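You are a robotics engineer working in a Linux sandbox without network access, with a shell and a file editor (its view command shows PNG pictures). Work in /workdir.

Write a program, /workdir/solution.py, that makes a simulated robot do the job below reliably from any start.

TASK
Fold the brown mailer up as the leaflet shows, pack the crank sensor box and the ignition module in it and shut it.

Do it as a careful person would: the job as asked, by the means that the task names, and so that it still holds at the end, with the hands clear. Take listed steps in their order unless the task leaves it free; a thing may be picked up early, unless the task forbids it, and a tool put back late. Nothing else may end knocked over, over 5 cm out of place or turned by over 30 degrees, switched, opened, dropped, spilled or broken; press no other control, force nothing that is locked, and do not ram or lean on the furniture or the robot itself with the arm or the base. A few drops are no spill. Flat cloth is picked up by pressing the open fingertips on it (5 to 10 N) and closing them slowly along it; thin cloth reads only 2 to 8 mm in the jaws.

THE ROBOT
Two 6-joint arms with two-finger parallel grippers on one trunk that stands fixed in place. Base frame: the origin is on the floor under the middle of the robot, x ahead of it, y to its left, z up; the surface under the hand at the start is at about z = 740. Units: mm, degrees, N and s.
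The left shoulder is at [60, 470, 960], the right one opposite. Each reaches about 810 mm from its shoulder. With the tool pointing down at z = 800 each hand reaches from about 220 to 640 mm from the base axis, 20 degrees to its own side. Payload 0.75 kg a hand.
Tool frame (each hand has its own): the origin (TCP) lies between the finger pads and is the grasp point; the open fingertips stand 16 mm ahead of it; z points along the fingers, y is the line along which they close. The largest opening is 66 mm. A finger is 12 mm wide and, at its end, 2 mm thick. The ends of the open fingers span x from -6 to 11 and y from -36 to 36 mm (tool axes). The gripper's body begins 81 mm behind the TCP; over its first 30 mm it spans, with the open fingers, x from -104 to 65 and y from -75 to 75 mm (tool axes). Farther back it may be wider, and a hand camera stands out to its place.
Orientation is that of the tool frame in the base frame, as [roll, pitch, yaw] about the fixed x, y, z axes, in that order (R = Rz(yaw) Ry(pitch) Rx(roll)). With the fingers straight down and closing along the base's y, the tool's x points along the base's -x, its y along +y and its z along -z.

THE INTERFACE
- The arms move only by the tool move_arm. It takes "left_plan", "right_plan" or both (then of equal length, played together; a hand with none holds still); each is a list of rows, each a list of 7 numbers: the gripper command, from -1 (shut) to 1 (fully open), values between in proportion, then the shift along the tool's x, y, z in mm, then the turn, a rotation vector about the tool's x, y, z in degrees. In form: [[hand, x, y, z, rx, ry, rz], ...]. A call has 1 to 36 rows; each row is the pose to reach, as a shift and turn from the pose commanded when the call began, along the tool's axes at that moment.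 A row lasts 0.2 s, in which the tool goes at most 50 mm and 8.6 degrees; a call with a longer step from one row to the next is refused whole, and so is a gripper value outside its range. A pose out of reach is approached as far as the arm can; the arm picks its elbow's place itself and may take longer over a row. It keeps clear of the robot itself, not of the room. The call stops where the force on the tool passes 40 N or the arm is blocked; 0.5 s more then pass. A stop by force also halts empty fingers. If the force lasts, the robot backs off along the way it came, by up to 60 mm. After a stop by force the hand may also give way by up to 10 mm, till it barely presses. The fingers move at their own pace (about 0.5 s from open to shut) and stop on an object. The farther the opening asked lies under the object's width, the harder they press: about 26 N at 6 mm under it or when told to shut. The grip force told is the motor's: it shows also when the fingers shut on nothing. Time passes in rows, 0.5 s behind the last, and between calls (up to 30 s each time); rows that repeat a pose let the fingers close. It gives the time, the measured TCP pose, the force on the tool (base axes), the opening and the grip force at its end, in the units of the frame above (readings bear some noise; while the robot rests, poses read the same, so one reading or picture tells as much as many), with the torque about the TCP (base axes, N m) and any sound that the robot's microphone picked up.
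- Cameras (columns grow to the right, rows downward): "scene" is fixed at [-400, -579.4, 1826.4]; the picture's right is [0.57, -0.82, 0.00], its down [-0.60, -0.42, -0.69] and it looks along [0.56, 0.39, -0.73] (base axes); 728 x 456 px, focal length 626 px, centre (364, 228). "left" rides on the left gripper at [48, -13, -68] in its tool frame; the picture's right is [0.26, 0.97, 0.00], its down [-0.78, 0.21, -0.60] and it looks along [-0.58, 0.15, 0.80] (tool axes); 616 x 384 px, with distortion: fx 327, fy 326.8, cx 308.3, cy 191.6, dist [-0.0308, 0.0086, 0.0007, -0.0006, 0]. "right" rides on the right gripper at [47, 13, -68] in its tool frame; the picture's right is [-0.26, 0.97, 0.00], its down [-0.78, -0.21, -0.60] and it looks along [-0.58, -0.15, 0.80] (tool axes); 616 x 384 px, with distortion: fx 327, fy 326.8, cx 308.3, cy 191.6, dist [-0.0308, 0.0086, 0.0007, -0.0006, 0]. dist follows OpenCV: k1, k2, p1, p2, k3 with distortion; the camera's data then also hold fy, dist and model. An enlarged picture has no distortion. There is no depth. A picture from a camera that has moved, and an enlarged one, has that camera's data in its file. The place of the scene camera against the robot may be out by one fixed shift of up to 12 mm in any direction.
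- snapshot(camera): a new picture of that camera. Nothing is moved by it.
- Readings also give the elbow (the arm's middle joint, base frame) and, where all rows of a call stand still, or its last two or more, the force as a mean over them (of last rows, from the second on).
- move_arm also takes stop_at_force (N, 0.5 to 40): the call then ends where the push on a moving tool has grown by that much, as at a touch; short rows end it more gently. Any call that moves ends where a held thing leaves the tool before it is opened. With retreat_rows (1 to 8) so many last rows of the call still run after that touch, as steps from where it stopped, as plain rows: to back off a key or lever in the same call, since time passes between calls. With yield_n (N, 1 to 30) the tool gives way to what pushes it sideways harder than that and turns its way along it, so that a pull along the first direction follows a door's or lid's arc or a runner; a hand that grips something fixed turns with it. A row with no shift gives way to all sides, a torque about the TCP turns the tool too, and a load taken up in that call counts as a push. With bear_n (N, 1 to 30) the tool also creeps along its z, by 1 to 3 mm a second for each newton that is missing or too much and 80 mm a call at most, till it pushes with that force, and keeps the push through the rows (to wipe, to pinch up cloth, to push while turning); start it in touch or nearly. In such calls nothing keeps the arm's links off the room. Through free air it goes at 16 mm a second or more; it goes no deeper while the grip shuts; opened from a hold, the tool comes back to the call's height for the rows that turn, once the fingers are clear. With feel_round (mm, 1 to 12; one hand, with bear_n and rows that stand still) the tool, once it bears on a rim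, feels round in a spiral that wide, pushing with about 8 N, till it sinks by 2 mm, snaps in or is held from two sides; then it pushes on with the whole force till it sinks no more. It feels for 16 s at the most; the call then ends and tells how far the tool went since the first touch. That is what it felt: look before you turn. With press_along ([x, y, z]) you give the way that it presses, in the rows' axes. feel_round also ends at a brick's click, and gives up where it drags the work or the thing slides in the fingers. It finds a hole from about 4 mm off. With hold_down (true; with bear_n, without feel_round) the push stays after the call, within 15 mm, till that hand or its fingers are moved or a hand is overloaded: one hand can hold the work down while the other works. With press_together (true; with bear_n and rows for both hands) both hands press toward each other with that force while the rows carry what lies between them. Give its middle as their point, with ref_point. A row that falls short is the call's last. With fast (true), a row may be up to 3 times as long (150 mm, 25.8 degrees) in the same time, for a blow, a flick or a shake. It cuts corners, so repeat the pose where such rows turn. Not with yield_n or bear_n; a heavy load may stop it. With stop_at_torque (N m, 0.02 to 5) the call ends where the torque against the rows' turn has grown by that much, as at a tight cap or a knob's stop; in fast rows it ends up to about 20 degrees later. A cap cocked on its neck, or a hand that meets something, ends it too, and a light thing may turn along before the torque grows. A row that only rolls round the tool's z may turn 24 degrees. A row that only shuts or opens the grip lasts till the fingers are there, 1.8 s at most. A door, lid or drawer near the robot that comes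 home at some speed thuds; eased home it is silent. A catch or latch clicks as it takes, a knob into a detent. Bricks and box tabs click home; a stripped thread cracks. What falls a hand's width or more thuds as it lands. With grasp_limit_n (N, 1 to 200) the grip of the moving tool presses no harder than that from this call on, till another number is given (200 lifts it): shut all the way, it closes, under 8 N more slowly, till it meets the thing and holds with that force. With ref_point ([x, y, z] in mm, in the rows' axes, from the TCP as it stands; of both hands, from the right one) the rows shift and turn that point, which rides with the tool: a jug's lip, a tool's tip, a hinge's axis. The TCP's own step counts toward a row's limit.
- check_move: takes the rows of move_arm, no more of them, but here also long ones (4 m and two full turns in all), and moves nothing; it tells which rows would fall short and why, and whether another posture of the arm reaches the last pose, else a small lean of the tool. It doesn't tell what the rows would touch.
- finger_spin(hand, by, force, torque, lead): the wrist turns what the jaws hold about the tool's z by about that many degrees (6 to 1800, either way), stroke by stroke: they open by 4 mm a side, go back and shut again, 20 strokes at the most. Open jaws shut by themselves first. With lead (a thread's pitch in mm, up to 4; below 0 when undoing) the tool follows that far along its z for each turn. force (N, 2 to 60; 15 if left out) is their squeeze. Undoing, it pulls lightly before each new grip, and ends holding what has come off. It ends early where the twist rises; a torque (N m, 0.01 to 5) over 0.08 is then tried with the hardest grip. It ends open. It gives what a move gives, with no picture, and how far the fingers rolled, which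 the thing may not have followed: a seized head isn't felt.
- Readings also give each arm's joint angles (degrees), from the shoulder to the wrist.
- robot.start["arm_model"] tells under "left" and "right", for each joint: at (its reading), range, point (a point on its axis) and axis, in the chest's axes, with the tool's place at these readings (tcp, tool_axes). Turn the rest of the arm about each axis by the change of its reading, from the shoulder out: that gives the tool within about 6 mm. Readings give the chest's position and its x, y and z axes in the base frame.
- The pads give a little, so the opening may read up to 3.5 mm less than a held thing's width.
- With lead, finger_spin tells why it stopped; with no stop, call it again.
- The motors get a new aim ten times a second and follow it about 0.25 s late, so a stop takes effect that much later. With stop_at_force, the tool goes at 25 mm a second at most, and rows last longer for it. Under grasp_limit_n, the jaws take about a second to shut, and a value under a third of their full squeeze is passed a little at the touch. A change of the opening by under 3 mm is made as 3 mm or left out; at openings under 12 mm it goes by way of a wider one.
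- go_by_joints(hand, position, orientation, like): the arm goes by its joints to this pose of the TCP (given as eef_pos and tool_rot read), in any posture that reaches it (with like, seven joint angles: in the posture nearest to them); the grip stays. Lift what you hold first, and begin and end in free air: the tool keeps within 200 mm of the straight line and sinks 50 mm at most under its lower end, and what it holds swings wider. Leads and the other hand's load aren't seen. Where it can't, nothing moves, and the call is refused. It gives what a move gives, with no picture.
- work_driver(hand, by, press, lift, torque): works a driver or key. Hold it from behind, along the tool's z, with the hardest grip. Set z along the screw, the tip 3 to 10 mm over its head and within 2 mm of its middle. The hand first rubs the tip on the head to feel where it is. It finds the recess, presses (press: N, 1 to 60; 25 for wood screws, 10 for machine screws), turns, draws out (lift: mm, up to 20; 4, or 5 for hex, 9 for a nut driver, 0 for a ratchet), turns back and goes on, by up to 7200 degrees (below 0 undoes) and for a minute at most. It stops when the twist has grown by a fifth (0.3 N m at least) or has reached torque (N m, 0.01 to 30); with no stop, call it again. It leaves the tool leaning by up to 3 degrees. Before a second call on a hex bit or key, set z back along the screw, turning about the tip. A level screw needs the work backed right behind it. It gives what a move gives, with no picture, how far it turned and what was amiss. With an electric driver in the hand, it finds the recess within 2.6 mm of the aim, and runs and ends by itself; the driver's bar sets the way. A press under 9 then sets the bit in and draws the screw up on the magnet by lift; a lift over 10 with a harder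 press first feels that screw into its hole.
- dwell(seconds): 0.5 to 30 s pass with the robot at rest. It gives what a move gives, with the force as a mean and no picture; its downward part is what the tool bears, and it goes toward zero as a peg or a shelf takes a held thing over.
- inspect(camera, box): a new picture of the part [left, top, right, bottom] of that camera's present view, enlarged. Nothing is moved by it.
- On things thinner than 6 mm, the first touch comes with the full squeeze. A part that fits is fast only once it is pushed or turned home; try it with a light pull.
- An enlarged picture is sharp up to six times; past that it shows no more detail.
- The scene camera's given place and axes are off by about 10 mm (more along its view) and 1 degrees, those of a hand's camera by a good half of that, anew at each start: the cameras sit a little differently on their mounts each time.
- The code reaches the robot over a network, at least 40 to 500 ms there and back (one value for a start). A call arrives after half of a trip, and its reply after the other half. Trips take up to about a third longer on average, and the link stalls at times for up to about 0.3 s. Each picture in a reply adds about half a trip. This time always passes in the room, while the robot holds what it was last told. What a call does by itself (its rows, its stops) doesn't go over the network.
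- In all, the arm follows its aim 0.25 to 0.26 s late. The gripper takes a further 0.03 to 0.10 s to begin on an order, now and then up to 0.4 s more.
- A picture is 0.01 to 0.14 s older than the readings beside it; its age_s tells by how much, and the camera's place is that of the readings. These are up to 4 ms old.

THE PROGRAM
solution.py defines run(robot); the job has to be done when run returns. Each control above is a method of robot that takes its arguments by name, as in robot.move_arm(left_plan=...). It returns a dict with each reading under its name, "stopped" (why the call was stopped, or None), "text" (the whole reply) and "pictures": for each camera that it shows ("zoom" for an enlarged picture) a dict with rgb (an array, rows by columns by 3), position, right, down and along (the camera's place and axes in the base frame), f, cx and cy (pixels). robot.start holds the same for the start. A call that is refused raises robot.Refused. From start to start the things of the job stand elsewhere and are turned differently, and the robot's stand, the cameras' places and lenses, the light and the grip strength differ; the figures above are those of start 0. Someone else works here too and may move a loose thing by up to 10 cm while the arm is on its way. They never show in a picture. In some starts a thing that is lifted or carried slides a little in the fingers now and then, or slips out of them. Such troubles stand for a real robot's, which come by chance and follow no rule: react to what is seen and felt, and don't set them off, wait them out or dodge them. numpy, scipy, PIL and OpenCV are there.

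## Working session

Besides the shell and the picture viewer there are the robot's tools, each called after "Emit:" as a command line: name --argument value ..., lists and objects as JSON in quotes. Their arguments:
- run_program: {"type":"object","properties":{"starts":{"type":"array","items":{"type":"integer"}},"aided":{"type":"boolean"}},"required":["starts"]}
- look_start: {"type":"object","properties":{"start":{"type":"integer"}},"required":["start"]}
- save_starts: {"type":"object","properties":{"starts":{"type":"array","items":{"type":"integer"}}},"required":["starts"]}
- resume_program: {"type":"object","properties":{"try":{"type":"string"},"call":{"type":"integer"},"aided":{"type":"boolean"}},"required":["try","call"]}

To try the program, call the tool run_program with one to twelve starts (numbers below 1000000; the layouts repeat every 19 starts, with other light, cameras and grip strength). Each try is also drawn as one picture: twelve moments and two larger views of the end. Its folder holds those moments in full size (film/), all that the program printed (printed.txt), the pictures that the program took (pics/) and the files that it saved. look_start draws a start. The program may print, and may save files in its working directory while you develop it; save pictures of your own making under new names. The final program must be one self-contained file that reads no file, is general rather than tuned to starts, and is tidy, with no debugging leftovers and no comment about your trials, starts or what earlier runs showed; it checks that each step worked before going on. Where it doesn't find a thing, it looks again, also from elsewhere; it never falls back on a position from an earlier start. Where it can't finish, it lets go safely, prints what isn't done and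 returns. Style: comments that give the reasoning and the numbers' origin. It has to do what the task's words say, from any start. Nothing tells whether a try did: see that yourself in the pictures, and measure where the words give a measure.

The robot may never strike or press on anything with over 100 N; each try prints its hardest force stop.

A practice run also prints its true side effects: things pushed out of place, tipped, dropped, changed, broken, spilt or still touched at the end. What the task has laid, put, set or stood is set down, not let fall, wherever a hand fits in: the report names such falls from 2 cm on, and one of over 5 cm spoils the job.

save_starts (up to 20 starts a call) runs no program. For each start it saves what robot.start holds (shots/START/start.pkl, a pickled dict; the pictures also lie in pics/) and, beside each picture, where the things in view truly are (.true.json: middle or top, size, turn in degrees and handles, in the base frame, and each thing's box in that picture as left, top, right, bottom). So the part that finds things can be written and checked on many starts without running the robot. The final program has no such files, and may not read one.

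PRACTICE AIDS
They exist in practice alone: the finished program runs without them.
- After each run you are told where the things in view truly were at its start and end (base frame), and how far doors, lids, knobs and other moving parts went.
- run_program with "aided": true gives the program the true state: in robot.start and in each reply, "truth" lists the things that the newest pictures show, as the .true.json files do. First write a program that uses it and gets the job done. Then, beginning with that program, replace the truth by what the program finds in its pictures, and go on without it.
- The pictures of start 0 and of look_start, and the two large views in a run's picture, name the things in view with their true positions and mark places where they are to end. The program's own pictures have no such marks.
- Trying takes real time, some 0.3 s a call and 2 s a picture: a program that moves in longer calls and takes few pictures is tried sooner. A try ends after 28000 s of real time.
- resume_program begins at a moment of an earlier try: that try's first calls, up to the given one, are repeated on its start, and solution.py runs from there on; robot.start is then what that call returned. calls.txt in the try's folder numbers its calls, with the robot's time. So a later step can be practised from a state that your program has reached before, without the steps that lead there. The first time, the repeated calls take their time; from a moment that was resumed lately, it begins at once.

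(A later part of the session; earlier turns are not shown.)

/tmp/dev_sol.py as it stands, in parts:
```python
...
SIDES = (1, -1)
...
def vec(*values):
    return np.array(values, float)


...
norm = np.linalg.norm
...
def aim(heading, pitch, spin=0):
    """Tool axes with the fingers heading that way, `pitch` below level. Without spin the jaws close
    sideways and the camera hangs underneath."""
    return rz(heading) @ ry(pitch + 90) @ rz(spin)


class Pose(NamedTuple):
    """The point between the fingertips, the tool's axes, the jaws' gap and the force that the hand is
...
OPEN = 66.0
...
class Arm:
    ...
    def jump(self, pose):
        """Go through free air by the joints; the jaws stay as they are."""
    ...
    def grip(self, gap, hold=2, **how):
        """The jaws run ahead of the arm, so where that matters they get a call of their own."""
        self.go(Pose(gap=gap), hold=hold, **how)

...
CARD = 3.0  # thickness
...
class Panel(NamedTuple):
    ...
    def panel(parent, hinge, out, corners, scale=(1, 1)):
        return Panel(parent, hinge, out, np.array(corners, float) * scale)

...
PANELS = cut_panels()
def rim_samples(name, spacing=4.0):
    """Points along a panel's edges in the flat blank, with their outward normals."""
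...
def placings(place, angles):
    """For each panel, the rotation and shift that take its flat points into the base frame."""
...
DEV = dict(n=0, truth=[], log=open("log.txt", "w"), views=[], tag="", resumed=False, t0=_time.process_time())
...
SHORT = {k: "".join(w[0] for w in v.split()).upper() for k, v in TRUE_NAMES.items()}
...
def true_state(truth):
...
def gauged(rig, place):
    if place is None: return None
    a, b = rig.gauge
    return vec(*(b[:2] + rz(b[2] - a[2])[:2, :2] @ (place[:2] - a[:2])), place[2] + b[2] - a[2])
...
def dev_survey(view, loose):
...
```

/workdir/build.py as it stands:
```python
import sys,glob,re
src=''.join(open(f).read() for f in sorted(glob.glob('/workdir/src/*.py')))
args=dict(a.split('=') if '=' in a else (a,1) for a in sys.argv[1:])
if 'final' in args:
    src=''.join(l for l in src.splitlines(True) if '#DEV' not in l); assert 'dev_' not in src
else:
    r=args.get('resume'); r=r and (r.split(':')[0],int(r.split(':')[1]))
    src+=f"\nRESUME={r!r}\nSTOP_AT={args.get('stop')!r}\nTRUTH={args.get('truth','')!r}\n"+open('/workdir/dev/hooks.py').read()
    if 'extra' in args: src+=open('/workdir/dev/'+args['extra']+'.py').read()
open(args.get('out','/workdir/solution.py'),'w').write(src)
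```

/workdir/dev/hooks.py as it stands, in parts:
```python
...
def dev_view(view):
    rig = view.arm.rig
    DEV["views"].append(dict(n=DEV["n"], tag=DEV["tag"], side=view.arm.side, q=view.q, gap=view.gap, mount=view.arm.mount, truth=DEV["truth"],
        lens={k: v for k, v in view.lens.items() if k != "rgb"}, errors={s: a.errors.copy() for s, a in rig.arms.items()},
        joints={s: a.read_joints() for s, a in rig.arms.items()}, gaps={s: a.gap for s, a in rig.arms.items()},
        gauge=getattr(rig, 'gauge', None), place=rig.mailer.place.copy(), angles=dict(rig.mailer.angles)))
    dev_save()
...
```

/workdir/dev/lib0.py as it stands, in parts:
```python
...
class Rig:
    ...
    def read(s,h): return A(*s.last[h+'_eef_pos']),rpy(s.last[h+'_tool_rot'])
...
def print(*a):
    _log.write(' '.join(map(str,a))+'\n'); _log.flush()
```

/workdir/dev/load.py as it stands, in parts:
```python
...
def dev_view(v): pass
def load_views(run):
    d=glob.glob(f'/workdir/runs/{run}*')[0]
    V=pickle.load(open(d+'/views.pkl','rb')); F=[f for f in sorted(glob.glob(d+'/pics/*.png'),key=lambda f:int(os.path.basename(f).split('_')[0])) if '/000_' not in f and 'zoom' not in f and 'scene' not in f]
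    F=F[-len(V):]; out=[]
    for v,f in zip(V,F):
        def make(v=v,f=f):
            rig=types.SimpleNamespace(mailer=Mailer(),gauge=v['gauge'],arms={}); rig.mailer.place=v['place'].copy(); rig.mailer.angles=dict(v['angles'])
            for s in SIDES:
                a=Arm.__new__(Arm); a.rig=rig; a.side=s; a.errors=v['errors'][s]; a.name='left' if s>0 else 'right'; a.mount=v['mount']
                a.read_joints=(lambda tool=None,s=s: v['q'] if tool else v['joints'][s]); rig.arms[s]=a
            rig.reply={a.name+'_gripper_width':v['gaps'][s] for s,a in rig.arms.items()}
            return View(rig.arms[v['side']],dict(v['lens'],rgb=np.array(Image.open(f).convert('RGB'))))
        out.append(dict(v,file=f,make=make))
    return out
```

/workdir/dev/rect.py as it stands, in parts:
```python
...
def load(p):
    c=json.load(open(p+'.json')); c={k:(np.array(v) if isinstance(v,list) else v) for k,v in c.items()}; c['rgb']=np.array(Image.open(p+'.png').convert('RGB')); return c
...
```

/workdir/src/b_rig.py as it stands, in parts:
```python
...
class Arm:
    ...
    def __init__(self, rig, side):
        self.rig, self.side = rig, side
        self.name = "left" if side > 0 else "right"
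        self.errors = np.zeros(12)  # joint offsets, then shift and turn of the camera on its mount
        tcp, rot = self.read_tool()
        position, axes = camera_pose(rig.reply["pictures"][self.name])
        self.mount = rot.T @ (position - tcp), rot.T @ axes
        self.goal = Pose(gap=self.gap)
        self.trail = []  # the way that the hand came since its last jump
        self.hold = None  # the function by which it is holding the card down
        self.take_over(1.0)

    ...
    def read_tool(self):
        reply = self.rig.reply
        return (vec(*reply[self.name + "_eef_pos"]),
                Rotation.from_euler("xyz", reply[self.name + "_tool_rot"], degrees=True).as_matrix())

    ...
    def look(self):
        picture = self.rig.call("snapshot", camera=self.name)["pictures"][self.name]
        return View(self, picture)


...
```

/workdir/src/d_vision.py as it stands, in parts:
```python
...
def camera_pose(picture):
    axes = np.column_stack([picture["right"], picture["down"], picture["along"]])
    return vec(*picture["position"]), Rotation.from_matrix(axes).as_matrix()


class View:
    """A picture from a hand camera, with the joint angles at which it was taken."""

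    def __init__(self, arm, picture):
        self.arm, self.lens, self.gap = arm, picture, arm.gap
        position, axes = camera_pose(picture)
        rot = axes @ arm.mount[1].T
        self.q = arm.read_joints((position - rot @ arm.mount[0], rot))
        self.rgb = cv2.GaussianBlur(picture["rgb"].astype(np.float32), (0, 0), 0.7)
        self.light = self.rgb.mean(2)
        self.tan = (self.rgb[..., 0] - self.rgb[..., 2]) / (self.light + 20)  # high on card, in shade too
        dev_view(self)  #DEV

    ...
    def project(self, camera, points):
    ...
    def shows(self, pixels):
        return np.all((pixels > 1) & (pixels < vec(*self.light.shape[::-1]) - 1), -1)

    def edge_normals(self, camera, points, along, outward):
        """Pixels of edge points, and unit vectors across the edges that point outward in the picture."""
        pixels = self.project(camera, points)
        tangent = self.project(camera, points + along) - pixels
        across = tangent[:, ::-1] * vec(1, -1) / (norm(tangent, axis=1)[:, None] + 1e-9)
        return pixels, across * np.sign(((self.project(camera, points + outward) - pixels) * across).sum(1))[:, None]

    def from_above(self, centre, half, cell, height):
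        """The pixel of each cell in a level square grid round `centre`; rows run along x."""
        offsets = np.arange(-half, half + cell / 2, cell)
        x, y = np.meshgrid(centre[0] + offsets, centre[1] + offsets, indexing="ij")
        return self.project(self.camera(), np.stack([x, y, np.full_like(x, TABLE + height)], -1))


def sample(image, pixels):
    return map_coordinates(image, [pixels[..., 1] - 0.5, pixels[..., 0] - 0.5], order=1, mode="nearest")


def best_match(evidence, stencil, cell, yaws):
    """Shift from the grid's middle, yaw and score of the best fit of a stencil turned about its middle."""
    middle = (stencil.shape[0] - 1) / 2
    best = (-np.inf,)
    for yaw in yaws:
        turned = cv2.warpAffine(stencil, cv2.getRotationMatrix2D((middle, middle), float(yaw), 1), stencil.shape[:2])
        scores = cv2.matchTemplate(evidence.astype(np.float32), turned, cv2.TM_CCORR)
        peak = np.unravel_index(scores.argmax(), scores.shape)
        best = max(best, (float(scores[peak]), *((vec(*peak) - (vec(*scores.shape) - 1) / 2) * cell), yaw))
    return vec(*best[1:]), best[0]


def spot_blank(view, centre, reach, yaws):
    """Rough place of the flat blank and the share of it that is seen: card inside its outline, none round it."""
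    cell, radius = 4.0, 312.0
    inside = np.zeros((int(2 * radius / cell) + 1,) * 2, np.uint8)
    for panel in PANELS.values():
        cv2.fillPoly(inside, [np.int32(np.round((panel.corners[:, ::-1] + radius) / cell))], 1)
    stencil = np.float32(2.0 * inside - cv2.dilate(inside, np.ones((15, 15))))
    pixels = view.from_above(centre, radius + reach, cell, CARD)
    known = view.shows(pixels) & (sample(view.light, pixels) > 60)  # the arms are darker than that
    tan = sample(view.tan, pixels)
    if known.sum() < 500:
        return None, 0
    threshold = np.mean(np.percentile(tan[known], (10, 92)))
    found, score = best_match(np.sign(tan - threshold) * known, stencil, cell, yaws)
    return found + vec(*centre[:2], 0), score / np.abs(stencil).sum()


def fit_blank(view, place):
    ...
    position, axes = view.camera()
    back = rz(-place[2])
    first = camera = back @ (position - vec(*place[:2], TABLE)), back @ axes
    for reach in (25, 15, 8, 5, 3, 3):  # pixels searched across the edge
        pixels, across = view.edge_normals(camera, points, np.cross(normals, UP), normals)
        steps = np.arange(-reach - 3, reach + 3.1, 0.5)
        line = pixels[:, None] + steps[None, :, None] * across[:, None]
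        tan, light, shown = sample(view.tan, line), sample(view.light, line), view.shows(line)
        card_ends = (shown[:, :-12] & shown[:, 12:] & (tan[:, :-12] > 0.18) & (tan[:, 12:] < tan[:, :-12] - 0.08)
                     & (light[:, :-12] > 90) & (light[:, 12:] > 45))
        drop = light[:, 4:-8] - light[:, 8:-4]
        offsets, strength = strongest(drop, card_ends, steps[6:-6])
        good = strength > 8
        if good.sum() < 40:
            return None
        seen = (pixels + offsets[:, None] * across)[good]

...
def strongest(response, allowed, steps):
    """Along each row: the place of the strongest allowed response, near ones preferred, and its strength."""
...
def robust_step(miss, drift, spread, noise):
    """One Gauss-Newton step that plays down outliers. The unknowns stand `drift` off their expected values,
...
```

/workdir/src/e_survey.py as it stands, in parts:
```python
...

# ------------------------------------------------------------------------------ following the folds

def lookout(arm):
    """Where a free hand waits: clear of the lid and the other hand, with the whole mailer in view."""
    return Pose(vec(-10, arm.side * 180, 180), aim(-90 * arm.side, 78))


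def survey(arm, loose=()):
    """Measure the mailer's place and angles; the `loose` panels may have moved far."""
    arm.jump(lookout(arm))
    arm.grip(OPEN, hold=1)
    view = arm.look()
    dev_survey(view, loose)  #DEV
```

```bash
cd /workdir; python3 - <<'E'
import re
p='src/d_vision.py'; s=open(p).read()
s=s.replace('''        self.rgb = cv2.GaussianBlur(picture["rgb"].astype(np.float32), (0, 0), 0.7)
        self.light = self.rgb.mean(2)
        self.tan = (self.rgb[..., 0] - self.rgb[..., 2]) / (self.light + 20)  # high on card, in shade too
''','''        self.rgb = cv2.GaussianBlur(picture["rgb"] / arm.cast, (0, 0), 0.7)
        self.light = self.rgb.mean(2)
        self.tan = (self.rgb[..., 0] - self.rgb[..., 2]) / (self.light + 20)
''')
s=s.replace('''class View:
''','''TAN = 0.15  # red over blue, relative to the brightness: 0 on the table, about 0.3 on card, in shade too
DARK = 50  # the arms are darker than this


class View:
''')
s=s.replace('''def best_match(''','''def balance_white(arm):
    """The cameras' colour casts differ by as much as card does from the table, so take the table as grey."""
    view = arm.look()
    pixels = view.from_above(arm.rig.mailer.origin, 280, 8, 0)
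    x, y = np.int32(pixels[view.shows(pixels) & (sample(view.light, pixels) > DARK + 10)]).T
    bluest = view.tan[y, x] < np.percentile(view.tan[y, x], 40)  # the blank covers about half of this area
    grey = view.rgb[y, x][bluest].mean(0)
    arm.cast = arm.cast * grey / grey.mean()


def best_match(''')
s=s.replace('''    known = view.shows(pixels) & (sample(view.light, pixels) > 60)  # the arms are darker than that
    tan = sample(view.tan, pixels)
    if known.sum() < 500:
        return None, 0
    threshold = np.mean(np.percentile(tan[known], (10, 92)))
    found, score = best_match(np.sign(tan - threshold) * known, stencil, cell, yaws)
''','''    known = view.shows(pixels) & (sample(view.light, pixels) > DARK)
    found, score = best_match(np.sign(sample(view.tan, pixels) - TAN) * known, stencil, cell, yaws)
''')
s=s.replace("(tan[:, :-12] > 0.18)","(tan[:, :-12] > TAN)")
open(p,'w').write(s)
p='src/b_rig.py'; s=open(p).read()
s=s.replace('''        tcp, rot = self.read_tool()
        position, axes = camera_pose(rig''','''        self.cast = np.ones(3)  # the colour in which its camera shows grey
        tcp, rot = self.read_tool()
        position, axes = camera_pose(rig''')
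open(p,'w').write(s)
p='dev/hooks.py'; s=open(p).read()
s=s.replace("mount=view.arm.mount, truth","mount=view.arm.mount, cast=view.arm.cast, truth")
open(p,'w').write(s)
p='dev/load.py'; s=open(p).read()
s=s.replace("a.mount=v['mount']\n","a.mount=v['mount']; a.cast=v.get('cast',CAST.get(s,np.ones(3)))\n").replace("def load_views","CAST={}\ndef load_views")
s=s.replace("    return out\n","""    if 'cast' not in V[0]:
        for s in SIDES:
            w=[v for v in out if v['side']==s][0]['make'](); w.arm.look=lambda:w; balance_white(w.arm); CAST[s]=w.arm.cast
    return out
""")
open(p,'w').write(s)
E
cat > /tmp/t1.py <<'E'
exec(open('/workdir/dev/load.py').read())
V=load_views('052'); print(CAST[1]*100,CAST[-1]*100)
for v in V[::2]:
    w=v['make'](); t=cv2.GaussianBlur(w.tan,(0,0),1.5); m=w.light>DARK
    h,e=np.histogram(t[m],np.arange(-.3,.8,.02)); h=np.convolve(h,[1,2,1],'same')
    print(v['side'],[round(float(e[i]+.01),2) for i in range(1,len(h)-1) if h[i]>h[i-1] and h[i]>=h[i+1] and h[i]>0.08*h.max()],end=' ')
ims=[]
for i in(26,35,41,43):
    w=V[i]['make'](); ims.append(np.vstack([np.clip(w.tan*400+60,0,255),np.clip(np.log(w.light+10)*80-190,0,255)]))
Image.fromarray(np.uint8(np.hstack(ims[1:]))).save('/tmp/m.png')
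E
python3 /tmp/t1.py
```

```text
[102.8 100.9  96.3] [105.4 100.   94.6]
1 [-0.01, 0.07, 0.29] 1 [-0.01, 0.09, 0.29] 1 [-0.01, 0.29] 1 [-0.01, 0.29] -1 [-0.01, 0.07, 0.29] -1 [-0.01, 0.07, 0.29] -1 [0.01, 0.07, 0.29] -1 [-0.01, 0.09, 0.27] 1 [-0.01, 0.27, 0.41] 1 [-0.01, 0.29, 0.41] -1 [-0.01] 1 [-0.01, 0.07, 0.29] 1 [-0.01, 0.09, 0.29] -1 [0.01, 0.31, 0.55] -1 [0.01, 0.29, 0.55] -1 [-0.01, 0.31, 0.39, 0.53] 1 [-0.01, 0.29, 0.39] -1 [0.01, 0.39, 0.55] -1 [0.01, 0.41, 0.53] -1 [0.01, 0.41, 0.53] 1 [-0.01, 0.07, 0.29, 0.39, 0.49] -1 [0.01, 0.35, 0.41, 0.49] -1 [0.01, 0.35, 0.43, 0.49] 
```

View /tmp/m.png

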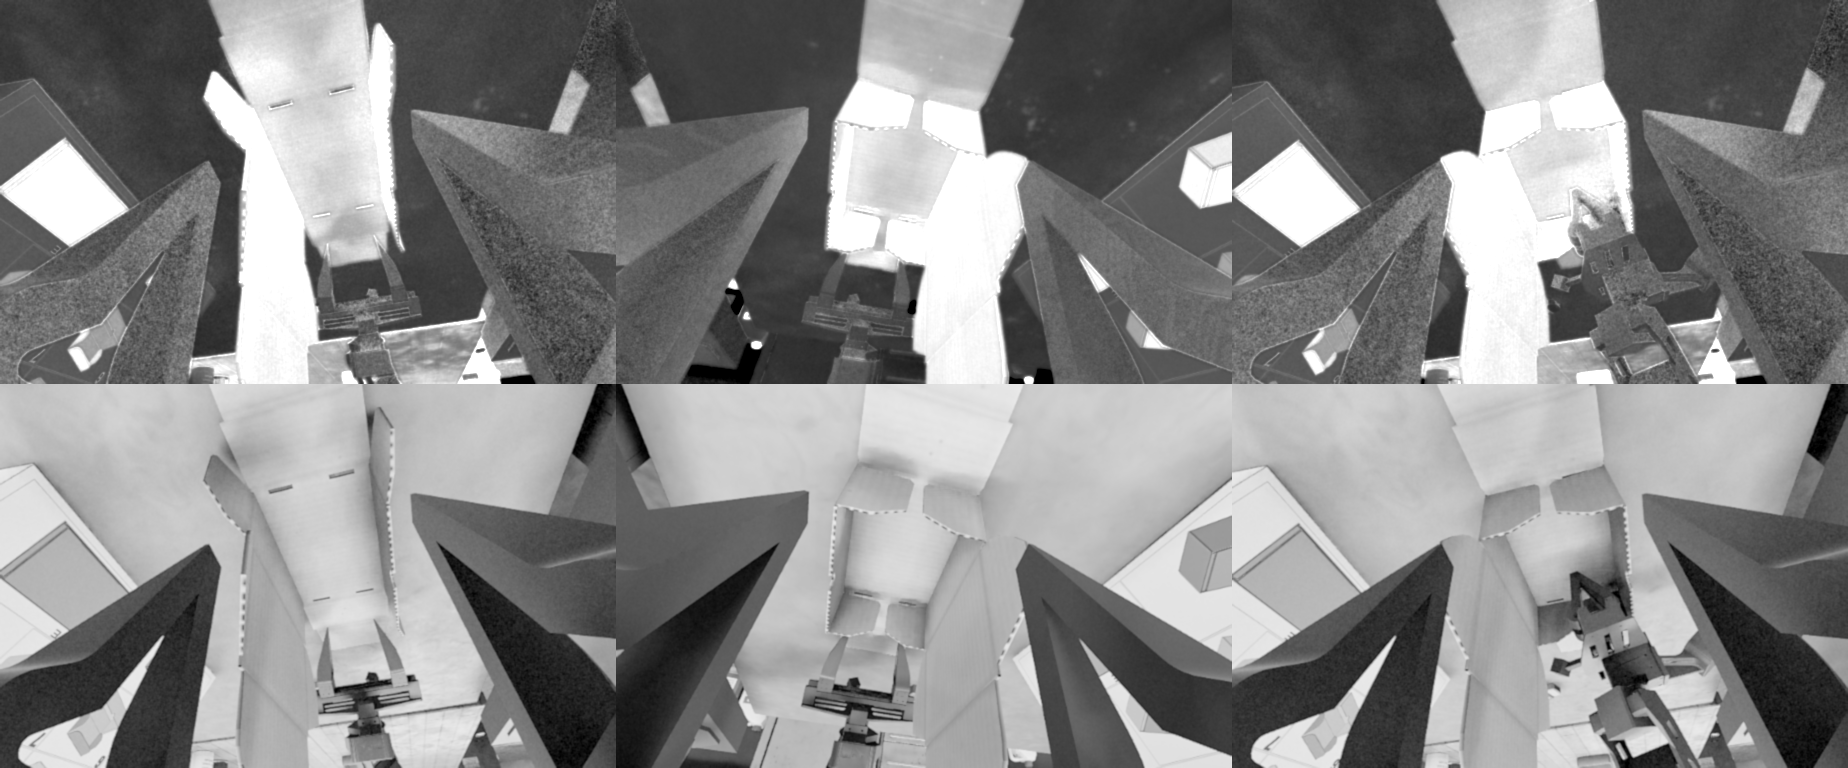

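```bash
cd /workdir; python3 - <<'E'
p='src/e_survey.py'; s=open(p).read()
i=s.index('# ------------------------------------------------------------------------------ following the folds')
s=s[:i]+'''# ------------------------------------------------------------------------------ following the folds
# The hinged model is fitted to the edges in a picture. Its state is the place, then each panel's angle.

NAMES = list(PANELS)
EDGE_POINTS, EDGE_NORMALS = map(np.vstack, zip(*map(rim_samples, NAMES)))
EDGE_PANELS = np.repeat(np.arange(len(NAMES)), [len(rim_samples(name)[0]) for name in NAMES])
PANEL_MAP = np.full((600, 600), -1, np.int8)  # the panel at each square millimetre of the flat blank
for _index, _panel in enumerate(PANELS.values()):
    cv2.fillPoly(PANEL_MAP, [np.int32(np.round(_panel.corners[:, ::-1] + 300))], _index)


def panel_frames(state):
    frames = placings(state[:3], dict(zip(NAMES, state[3:])))
    return map(np.array, zip(*frames.values()))


def first_hit(rots, shifts, eye, points):
    """How far behind each point the ray from the eye through it first meets a panel."""
    ranges = norm(points - eye, axis=1)
    starts = np.einsum("pji,pj->pi", rots, eye - shifts)[:, None]
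    rays = (points - eye) / ranges[:, None] @ rots
    far = -starts[..., 2] / np.where(np.abs(rays[..., 2]) < 1e-6, 1e-6, rays[..., 2])
    cells = np.int32(np.clip(starts[..., :2] + far[..., None] * rays[..., :2] + 300.5, 0, 599))
    hit = (PANEL_MAP[cells[..., 0], cells[..., 1]] == np.arange(len(NAMES))[:, None]) & (far > 0)
    return np.where(hit, far, np.inf).min(0) - ranges


def edge_points(state):
    rots, shifts = panel_frames(state)
    return np.einsum("nij,nj->ni", rots[EDGE_PANELS], EDGE_POINTS) + shifts[EDGE_PANELS], rots, shifts


def contours(view, state):
    """The edge samples that are in sight and stand out against something else: their indices, pixels, unit
    vectors across them, half the width in pixels of their cut face, and whether card lies behind them."""
    camera = view.camera()
    points, rots, shifts = edge_points(state)
    out, face = np.einsum("nij,nj->ni", rots[EDGE_PANELS], EDGE_NORMALS), rots[EDGE_PANELS, :, 2]
    along = np.cross(out, face)
    aside = np.cross(along, points - camera[0])
    aside *= (np.sign((aside * out).sum(1)) / (norm(aside, axis=1) + 1e-9))[:, None]
    pixels, across = view.edge_normals(camera, points, along, aside)
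    half = np.abs(((view.project(camera, points + CARD / 2 * face) - pixels) * across).sum(1))
    in_sight = first_hit(rots, shifts, camera[0], points - 2 * aside) > -8
    behind = first_hit(rots, shifts, camera[0], points + 3.5 * aside)
    ahead = (points - camera[0]) @ camera[1][:, 2] > 30
    chosen = np.flatnonzero(in_sight & (behind > 10) & ahead & view.shows(pixels))
    return chosen, pixels[chosen], across[chosen], half[chosen], np.isfinite(behind[chosen])


def edge_evidence(view, edges, steps):
    """How much like an edge of card the picture looks at `steps` pixels across each sample, from 0 to 1;
    -0.5 where the card is missing, and NaN where an arm hides it."""
    _, pixels, across, half, on_card = edges

    def at(image, halves, beyond):
        offsets = steps[None, :] + halves * half[:, None] + beyond
        return sample(image, pixels[:, None] + offsets[..., None] * across[:, None])

    def contrast(halves):
        shade, tan = (at(image, halves, -0.8) - at(image, halves, 0.8) for image in (view.shade, view.tan))
        return np.hypot(shade, 2 * tan)

    strength = (contrast(1) + contrast(-1)) / 2
    card_inside, card_outside = at(view.tan, -1, -2) > TAN, at(view.tan, 1, 2) > TAN
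    evidence = np.where(card_inside, strength / (strength + 0.15) * np.where(card_outside == on_card[:, None], 1, 0.5), -0.5)
    return np.where(np.minimum(at(view.light, -1, -2.5), at(view.light, 1, 2.5)) > DARK, evidence, np.nan)


def agreement(view, state, slack):
    """Each sample in sight counts for the state or against it, with an edge allowed `slack` pixels off."""
    evidence = edge_evidence(view, contours(view, state), np.arange(-slack, slack + 0.1))
    clear = ~np.isnan(evidence).all(1)
    return (np.nanmax(evidence[clear], 1) - 0.35).sum(), int(clear.sum())


def refine(view, state, expected, spread, reaches=(6, 4, 2.5, 2)):
    """Pull the model onto the edges near it."""
    camera = view.camera()
    for reach in reaches:
        edges = contours(view, state)
        steps = np.arange(-reach, reach + 0.1, 0.5)
        offsets, strength = strongest(np.nan_to_num(edge_evidence(view, edges, steps)), np.ones((len(edges[0]), len(steps))), steps)
        good = strength > 0.4
        chosen, across = edges[0][good], edges[2][good]
        seen = edges[1][good] + offsets[good, None] * across

        def miss(change):
            return ((view.project(camera, edge_points(state + change)[0][chosen]) - seen) * across).sum(1)

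        for _ in range(2):
            state = state + robust_step(miss, state - expected, spread, max(0.8, reach / 3))[0]
    return state


def lookout(arm):
    """Where a free hand waits: clear of the lid and the other hand, with the whole mailer in view."""
    return Pose(vec(-10, arm.side * 180, 180), aim(-90 * arm.side, 78))


def survey(arm, loose=()):
    """Measure the mailer's place and angles; the `loose` panels may have moved far."""
    arm.jump(lookout(arm))
    arm.grip(OPEN, hold=1)
    view = arm.look()
    dev_survey(view, loose)  #DEV
'''
open(p,'w').write(s)
p='src/d_vision.py'; s=open(p).read()
s=s.replace('''        dev_view(self)''','''        self.shade = np.log(self.light + 10)
        dev_view(self)''')
open(p,'w').write(s)
E
cat >> dev/load.py <<'E'
def true_of(v,rig):
    place,angles,T=true_state(v['truth']); place=gauged(rig,place)
    a={**v['angles'],**angles}
    return np.r_[v['place'] if place is None else place,[a[n] for n in NAMES]],angles
def overlay(w,state,scale=2,box=None):
    im=cv2.resize(np.uint8(np.clip(w.lens['rgb'],0,255)),None,fx=scale,fy=scale,interpolation=cv2.INTER_CUBIC)
    e=contours(w,state); ev=edge_evidence(w,e,np.arange(-1,1.1))
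    for p,a,h,x in zip(e[1],e[2],e[3],ev):
        c=(90,90,255) if np.isnan(x).all() else (0,255,0) if np.nanmax(x)>.5 else (255,255,0) if np.nanmax(x)>.35 else (255,0,0)
        cv2.circle(im,tuple(np.int32((p+a*h)*scale*16-8)),16,c,-1,cv2.LINE_AA,4)
    return im if box is None else im[box[1]*scale:box[3]*scale,box[0]*scale:box[2]*scale]
def show(ims,cols):
    ims=ims+[ims[0]*0]*(-len(ims)%cols)
    Image.fromarray(np.vstack([np.hstack(ims[i:i+cols]) for i in range(0,len(ims),cols)])).save('/tmp/m.png')
def diff_text(s,t,known=None,th=1.5):
    return str((s[:3]-t[:3]).round(1))+' '+' '.join(f'{SHORT[n]}{t[3+i]:.0f}{s[3+i]-t[3+i]:+.0f}' for i,n in enumerate(NAMES) if n in SHORT and abs(s[3+i]-t[3+i])>th and (known is None or n in known))
E
cat > /tmp/t1.py <<'E'
exec(open('/workdir/dev/load.py').read())
import time
V=load_views('052'); ims=[]
for i,v in enumerate(V):
    if v.get('kind')!='survey': continue
    w=v['make'](); t,known=true_of(v,w.arm.rig); t0=time.time()
    s=refine(w,t,t,np.r_[3,3,1,np.full(17,3.)]); t1=time.time()
    a=agreement(w,s,1); 
    print(i,v['tag'][-18:],np.round(agreement(w,t,1)),np.round(a),diff_text(s,t),round(t1-t0,2),round(time.time()-t1,3))
    if i in(26,30,35,38,41,43): ims.append(overlay(w,s,2,(140,0,460,384)))
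show(ims,3)
E
python3 /tmp/t1.py
```

```text
22 k crank sensor box [ 73. 231.] [ 75. 231.] [0.7 0.1 0.2] LOW0+2 RFE0+3 RBE0+3 RLW0+2 0.12 0.008
23 slide [ 68. 209.] [ 69. 210.] [ 0.4  0.2 -0.1] LLW0-2 LOW0+3 RFE0+3 RBE0+3 RLW0+2 0.12 0.008
24 slide [ 75. 229.] [ 76. 229.] [0.7 0.1 0.1] LOW0+2 RFE0+3 RBE0+3 RLW0+2 0.11 0.007
25 lift the wing [ 61. 217.] [ 61. 217.] [ 0.6 -1.2  0.2] L0+2 LFE0+3 LBE0+4 RFE0-2 ROW0+2 0.11 0.007
26 lift the wing [ 54. 207.] [ 58. 205.] [ 0.6 -1.3  0.2] LFE0+3 LBE0+3 RFE0-2 RBE0-2 0.11 0.007
27 ase the front wall [ 53. 205.] [ 53. 205.] [ 0.5 -0.4  0.1] FW0+2 LFE0+3 LBE0+3 LLW0+2 LOW0+2 RFE0-3 RBE0-3 0.11 0.007
28 ase the front wall [ 62. 219.] [ 66. 217.] [ 0.2 -0.9  0.2] TF0+2 LFE0+3 LBE0+3 LLW0+2 LOW0+2 RBE0-2 0.12 0.008
29 aise the back wall [ 60. 219.] [ 63. 220.] [ 0.4 -1.3  0.1] FW25+2 LFE0+2 LBE0+3 LLW0+2 LOW0+2 ROW0+2 0.12 0.008
30 aise the back wall [ 57. 214.] [ 61. 215.] [ 0.8 -1.9  0. ] FW25+2 LFE0+2 LBE0+3 LLW0+2 0.12 0.008
31 aise the back wall [ 66. 210.] [ 72. 209.] [ 1.   1.9 -0.4] FW25+2 LFE0+2 LBE0+2 RFE0+4 RBE0+2 0.12 0.008
32 slide [ 45. 235.] [ 82. 237.] [0.2 1.  0.1] FW25+2 BW56-3 TF0-2 LFE0+2 LOW0+2 LWT-0-2 RFE0+4 RBE0+2 ROW0+2 0.12 0.008
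33 fold the back wall [ 59. 212.] [ 61. 209.] [ 0.2 -2.2  0.3] FW25+2 TF0-2 LFE0+3 LBE0+3 RFE0+2 RBE0+2 0.12 0.008
34 fold the back wall [ 46. 245.] [ 58. 268.] [ 0.1 -1.6 -0.2] BW89-2 L1+2 LFE0+4 LOW-0+2 RBE-19+2 0.12 0.008
35 old the front wall [ 47. 265.] [ 62. 276.] [ 0.7 -1.2 -0. ] BW89-2 L1+3 RBE-19+2 ROW0+2 RWT-0-2 0.12 0.008
36 flatten the wing [ 36. 228.] [ 45. 247.] [ 0.2 -2.4 -0.1] FW88-2 L1-2 TF0+2 LFE-12+2 LOW-0+2 RFE-12+2 RBE-19-4 ROW0+2 0.12 0.008
37 he right front ear [ 57. 284.] [ 62. 283.] [ 0.2 -1.7 -0.2] LOW-0+2 RBE-19-2 ROW0+2 RWT-0-2 0.12 0.009
38 the right back ear [ 46. 299.] [ 64. 311.] [ 0.8 -2.4  0.3] L1-3 ROW0+2 RWT-0-2 0.12 0.009
39 the left front ear [ 60. 282.] [ 72. 298.] [0.4 1.  0.1] L1-2 LLW0-2 LOW-0+2 LWT0-2 0.12 0.009
40 the left front ear [ 65. 294.] [ 74. 311.] [-0.1  1.  -0.3] L1-2 LOW-0+2 LWT0-2 0.12 0.008
41  the left back ear [ 75. 307.] [ 83. 309.] [ 1.  1. -0.] LFE89+2 LBE90+3 LOW-0+2 LWT0-2 RFE92-2 RBE90-3 0.12 0.009
42 url the right side [ 29. 270.] [ 38. 296.] [ 0.1 -2.1  0.2] L-1-2 LBE90-4 LOW0+2 ROW-0+2 RWT1-2 0.12 0.008
43 url the right side [ 25. 257.] [ 37. 286.] [ 0.1 -2.1  0.3] FW86-2 LBE90-4 LOW0+2 ROW-0+5 0.12 0.008
44 url the right side [ 21. 260.] [ 35. 286.] [ 0.2 -2.2  0.3] FW86-2 L-0-2 LOW0+2 RLW0-2 ROW-0+9 0.12 0.008
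45 url the right side [ 19. 259.] [ 36. 285.] [ 0.3 -1.7  0.3] FW86-2 L-0-2 ROW-0+11 RWT1+2 RIW0+2 0.12 0.009
```

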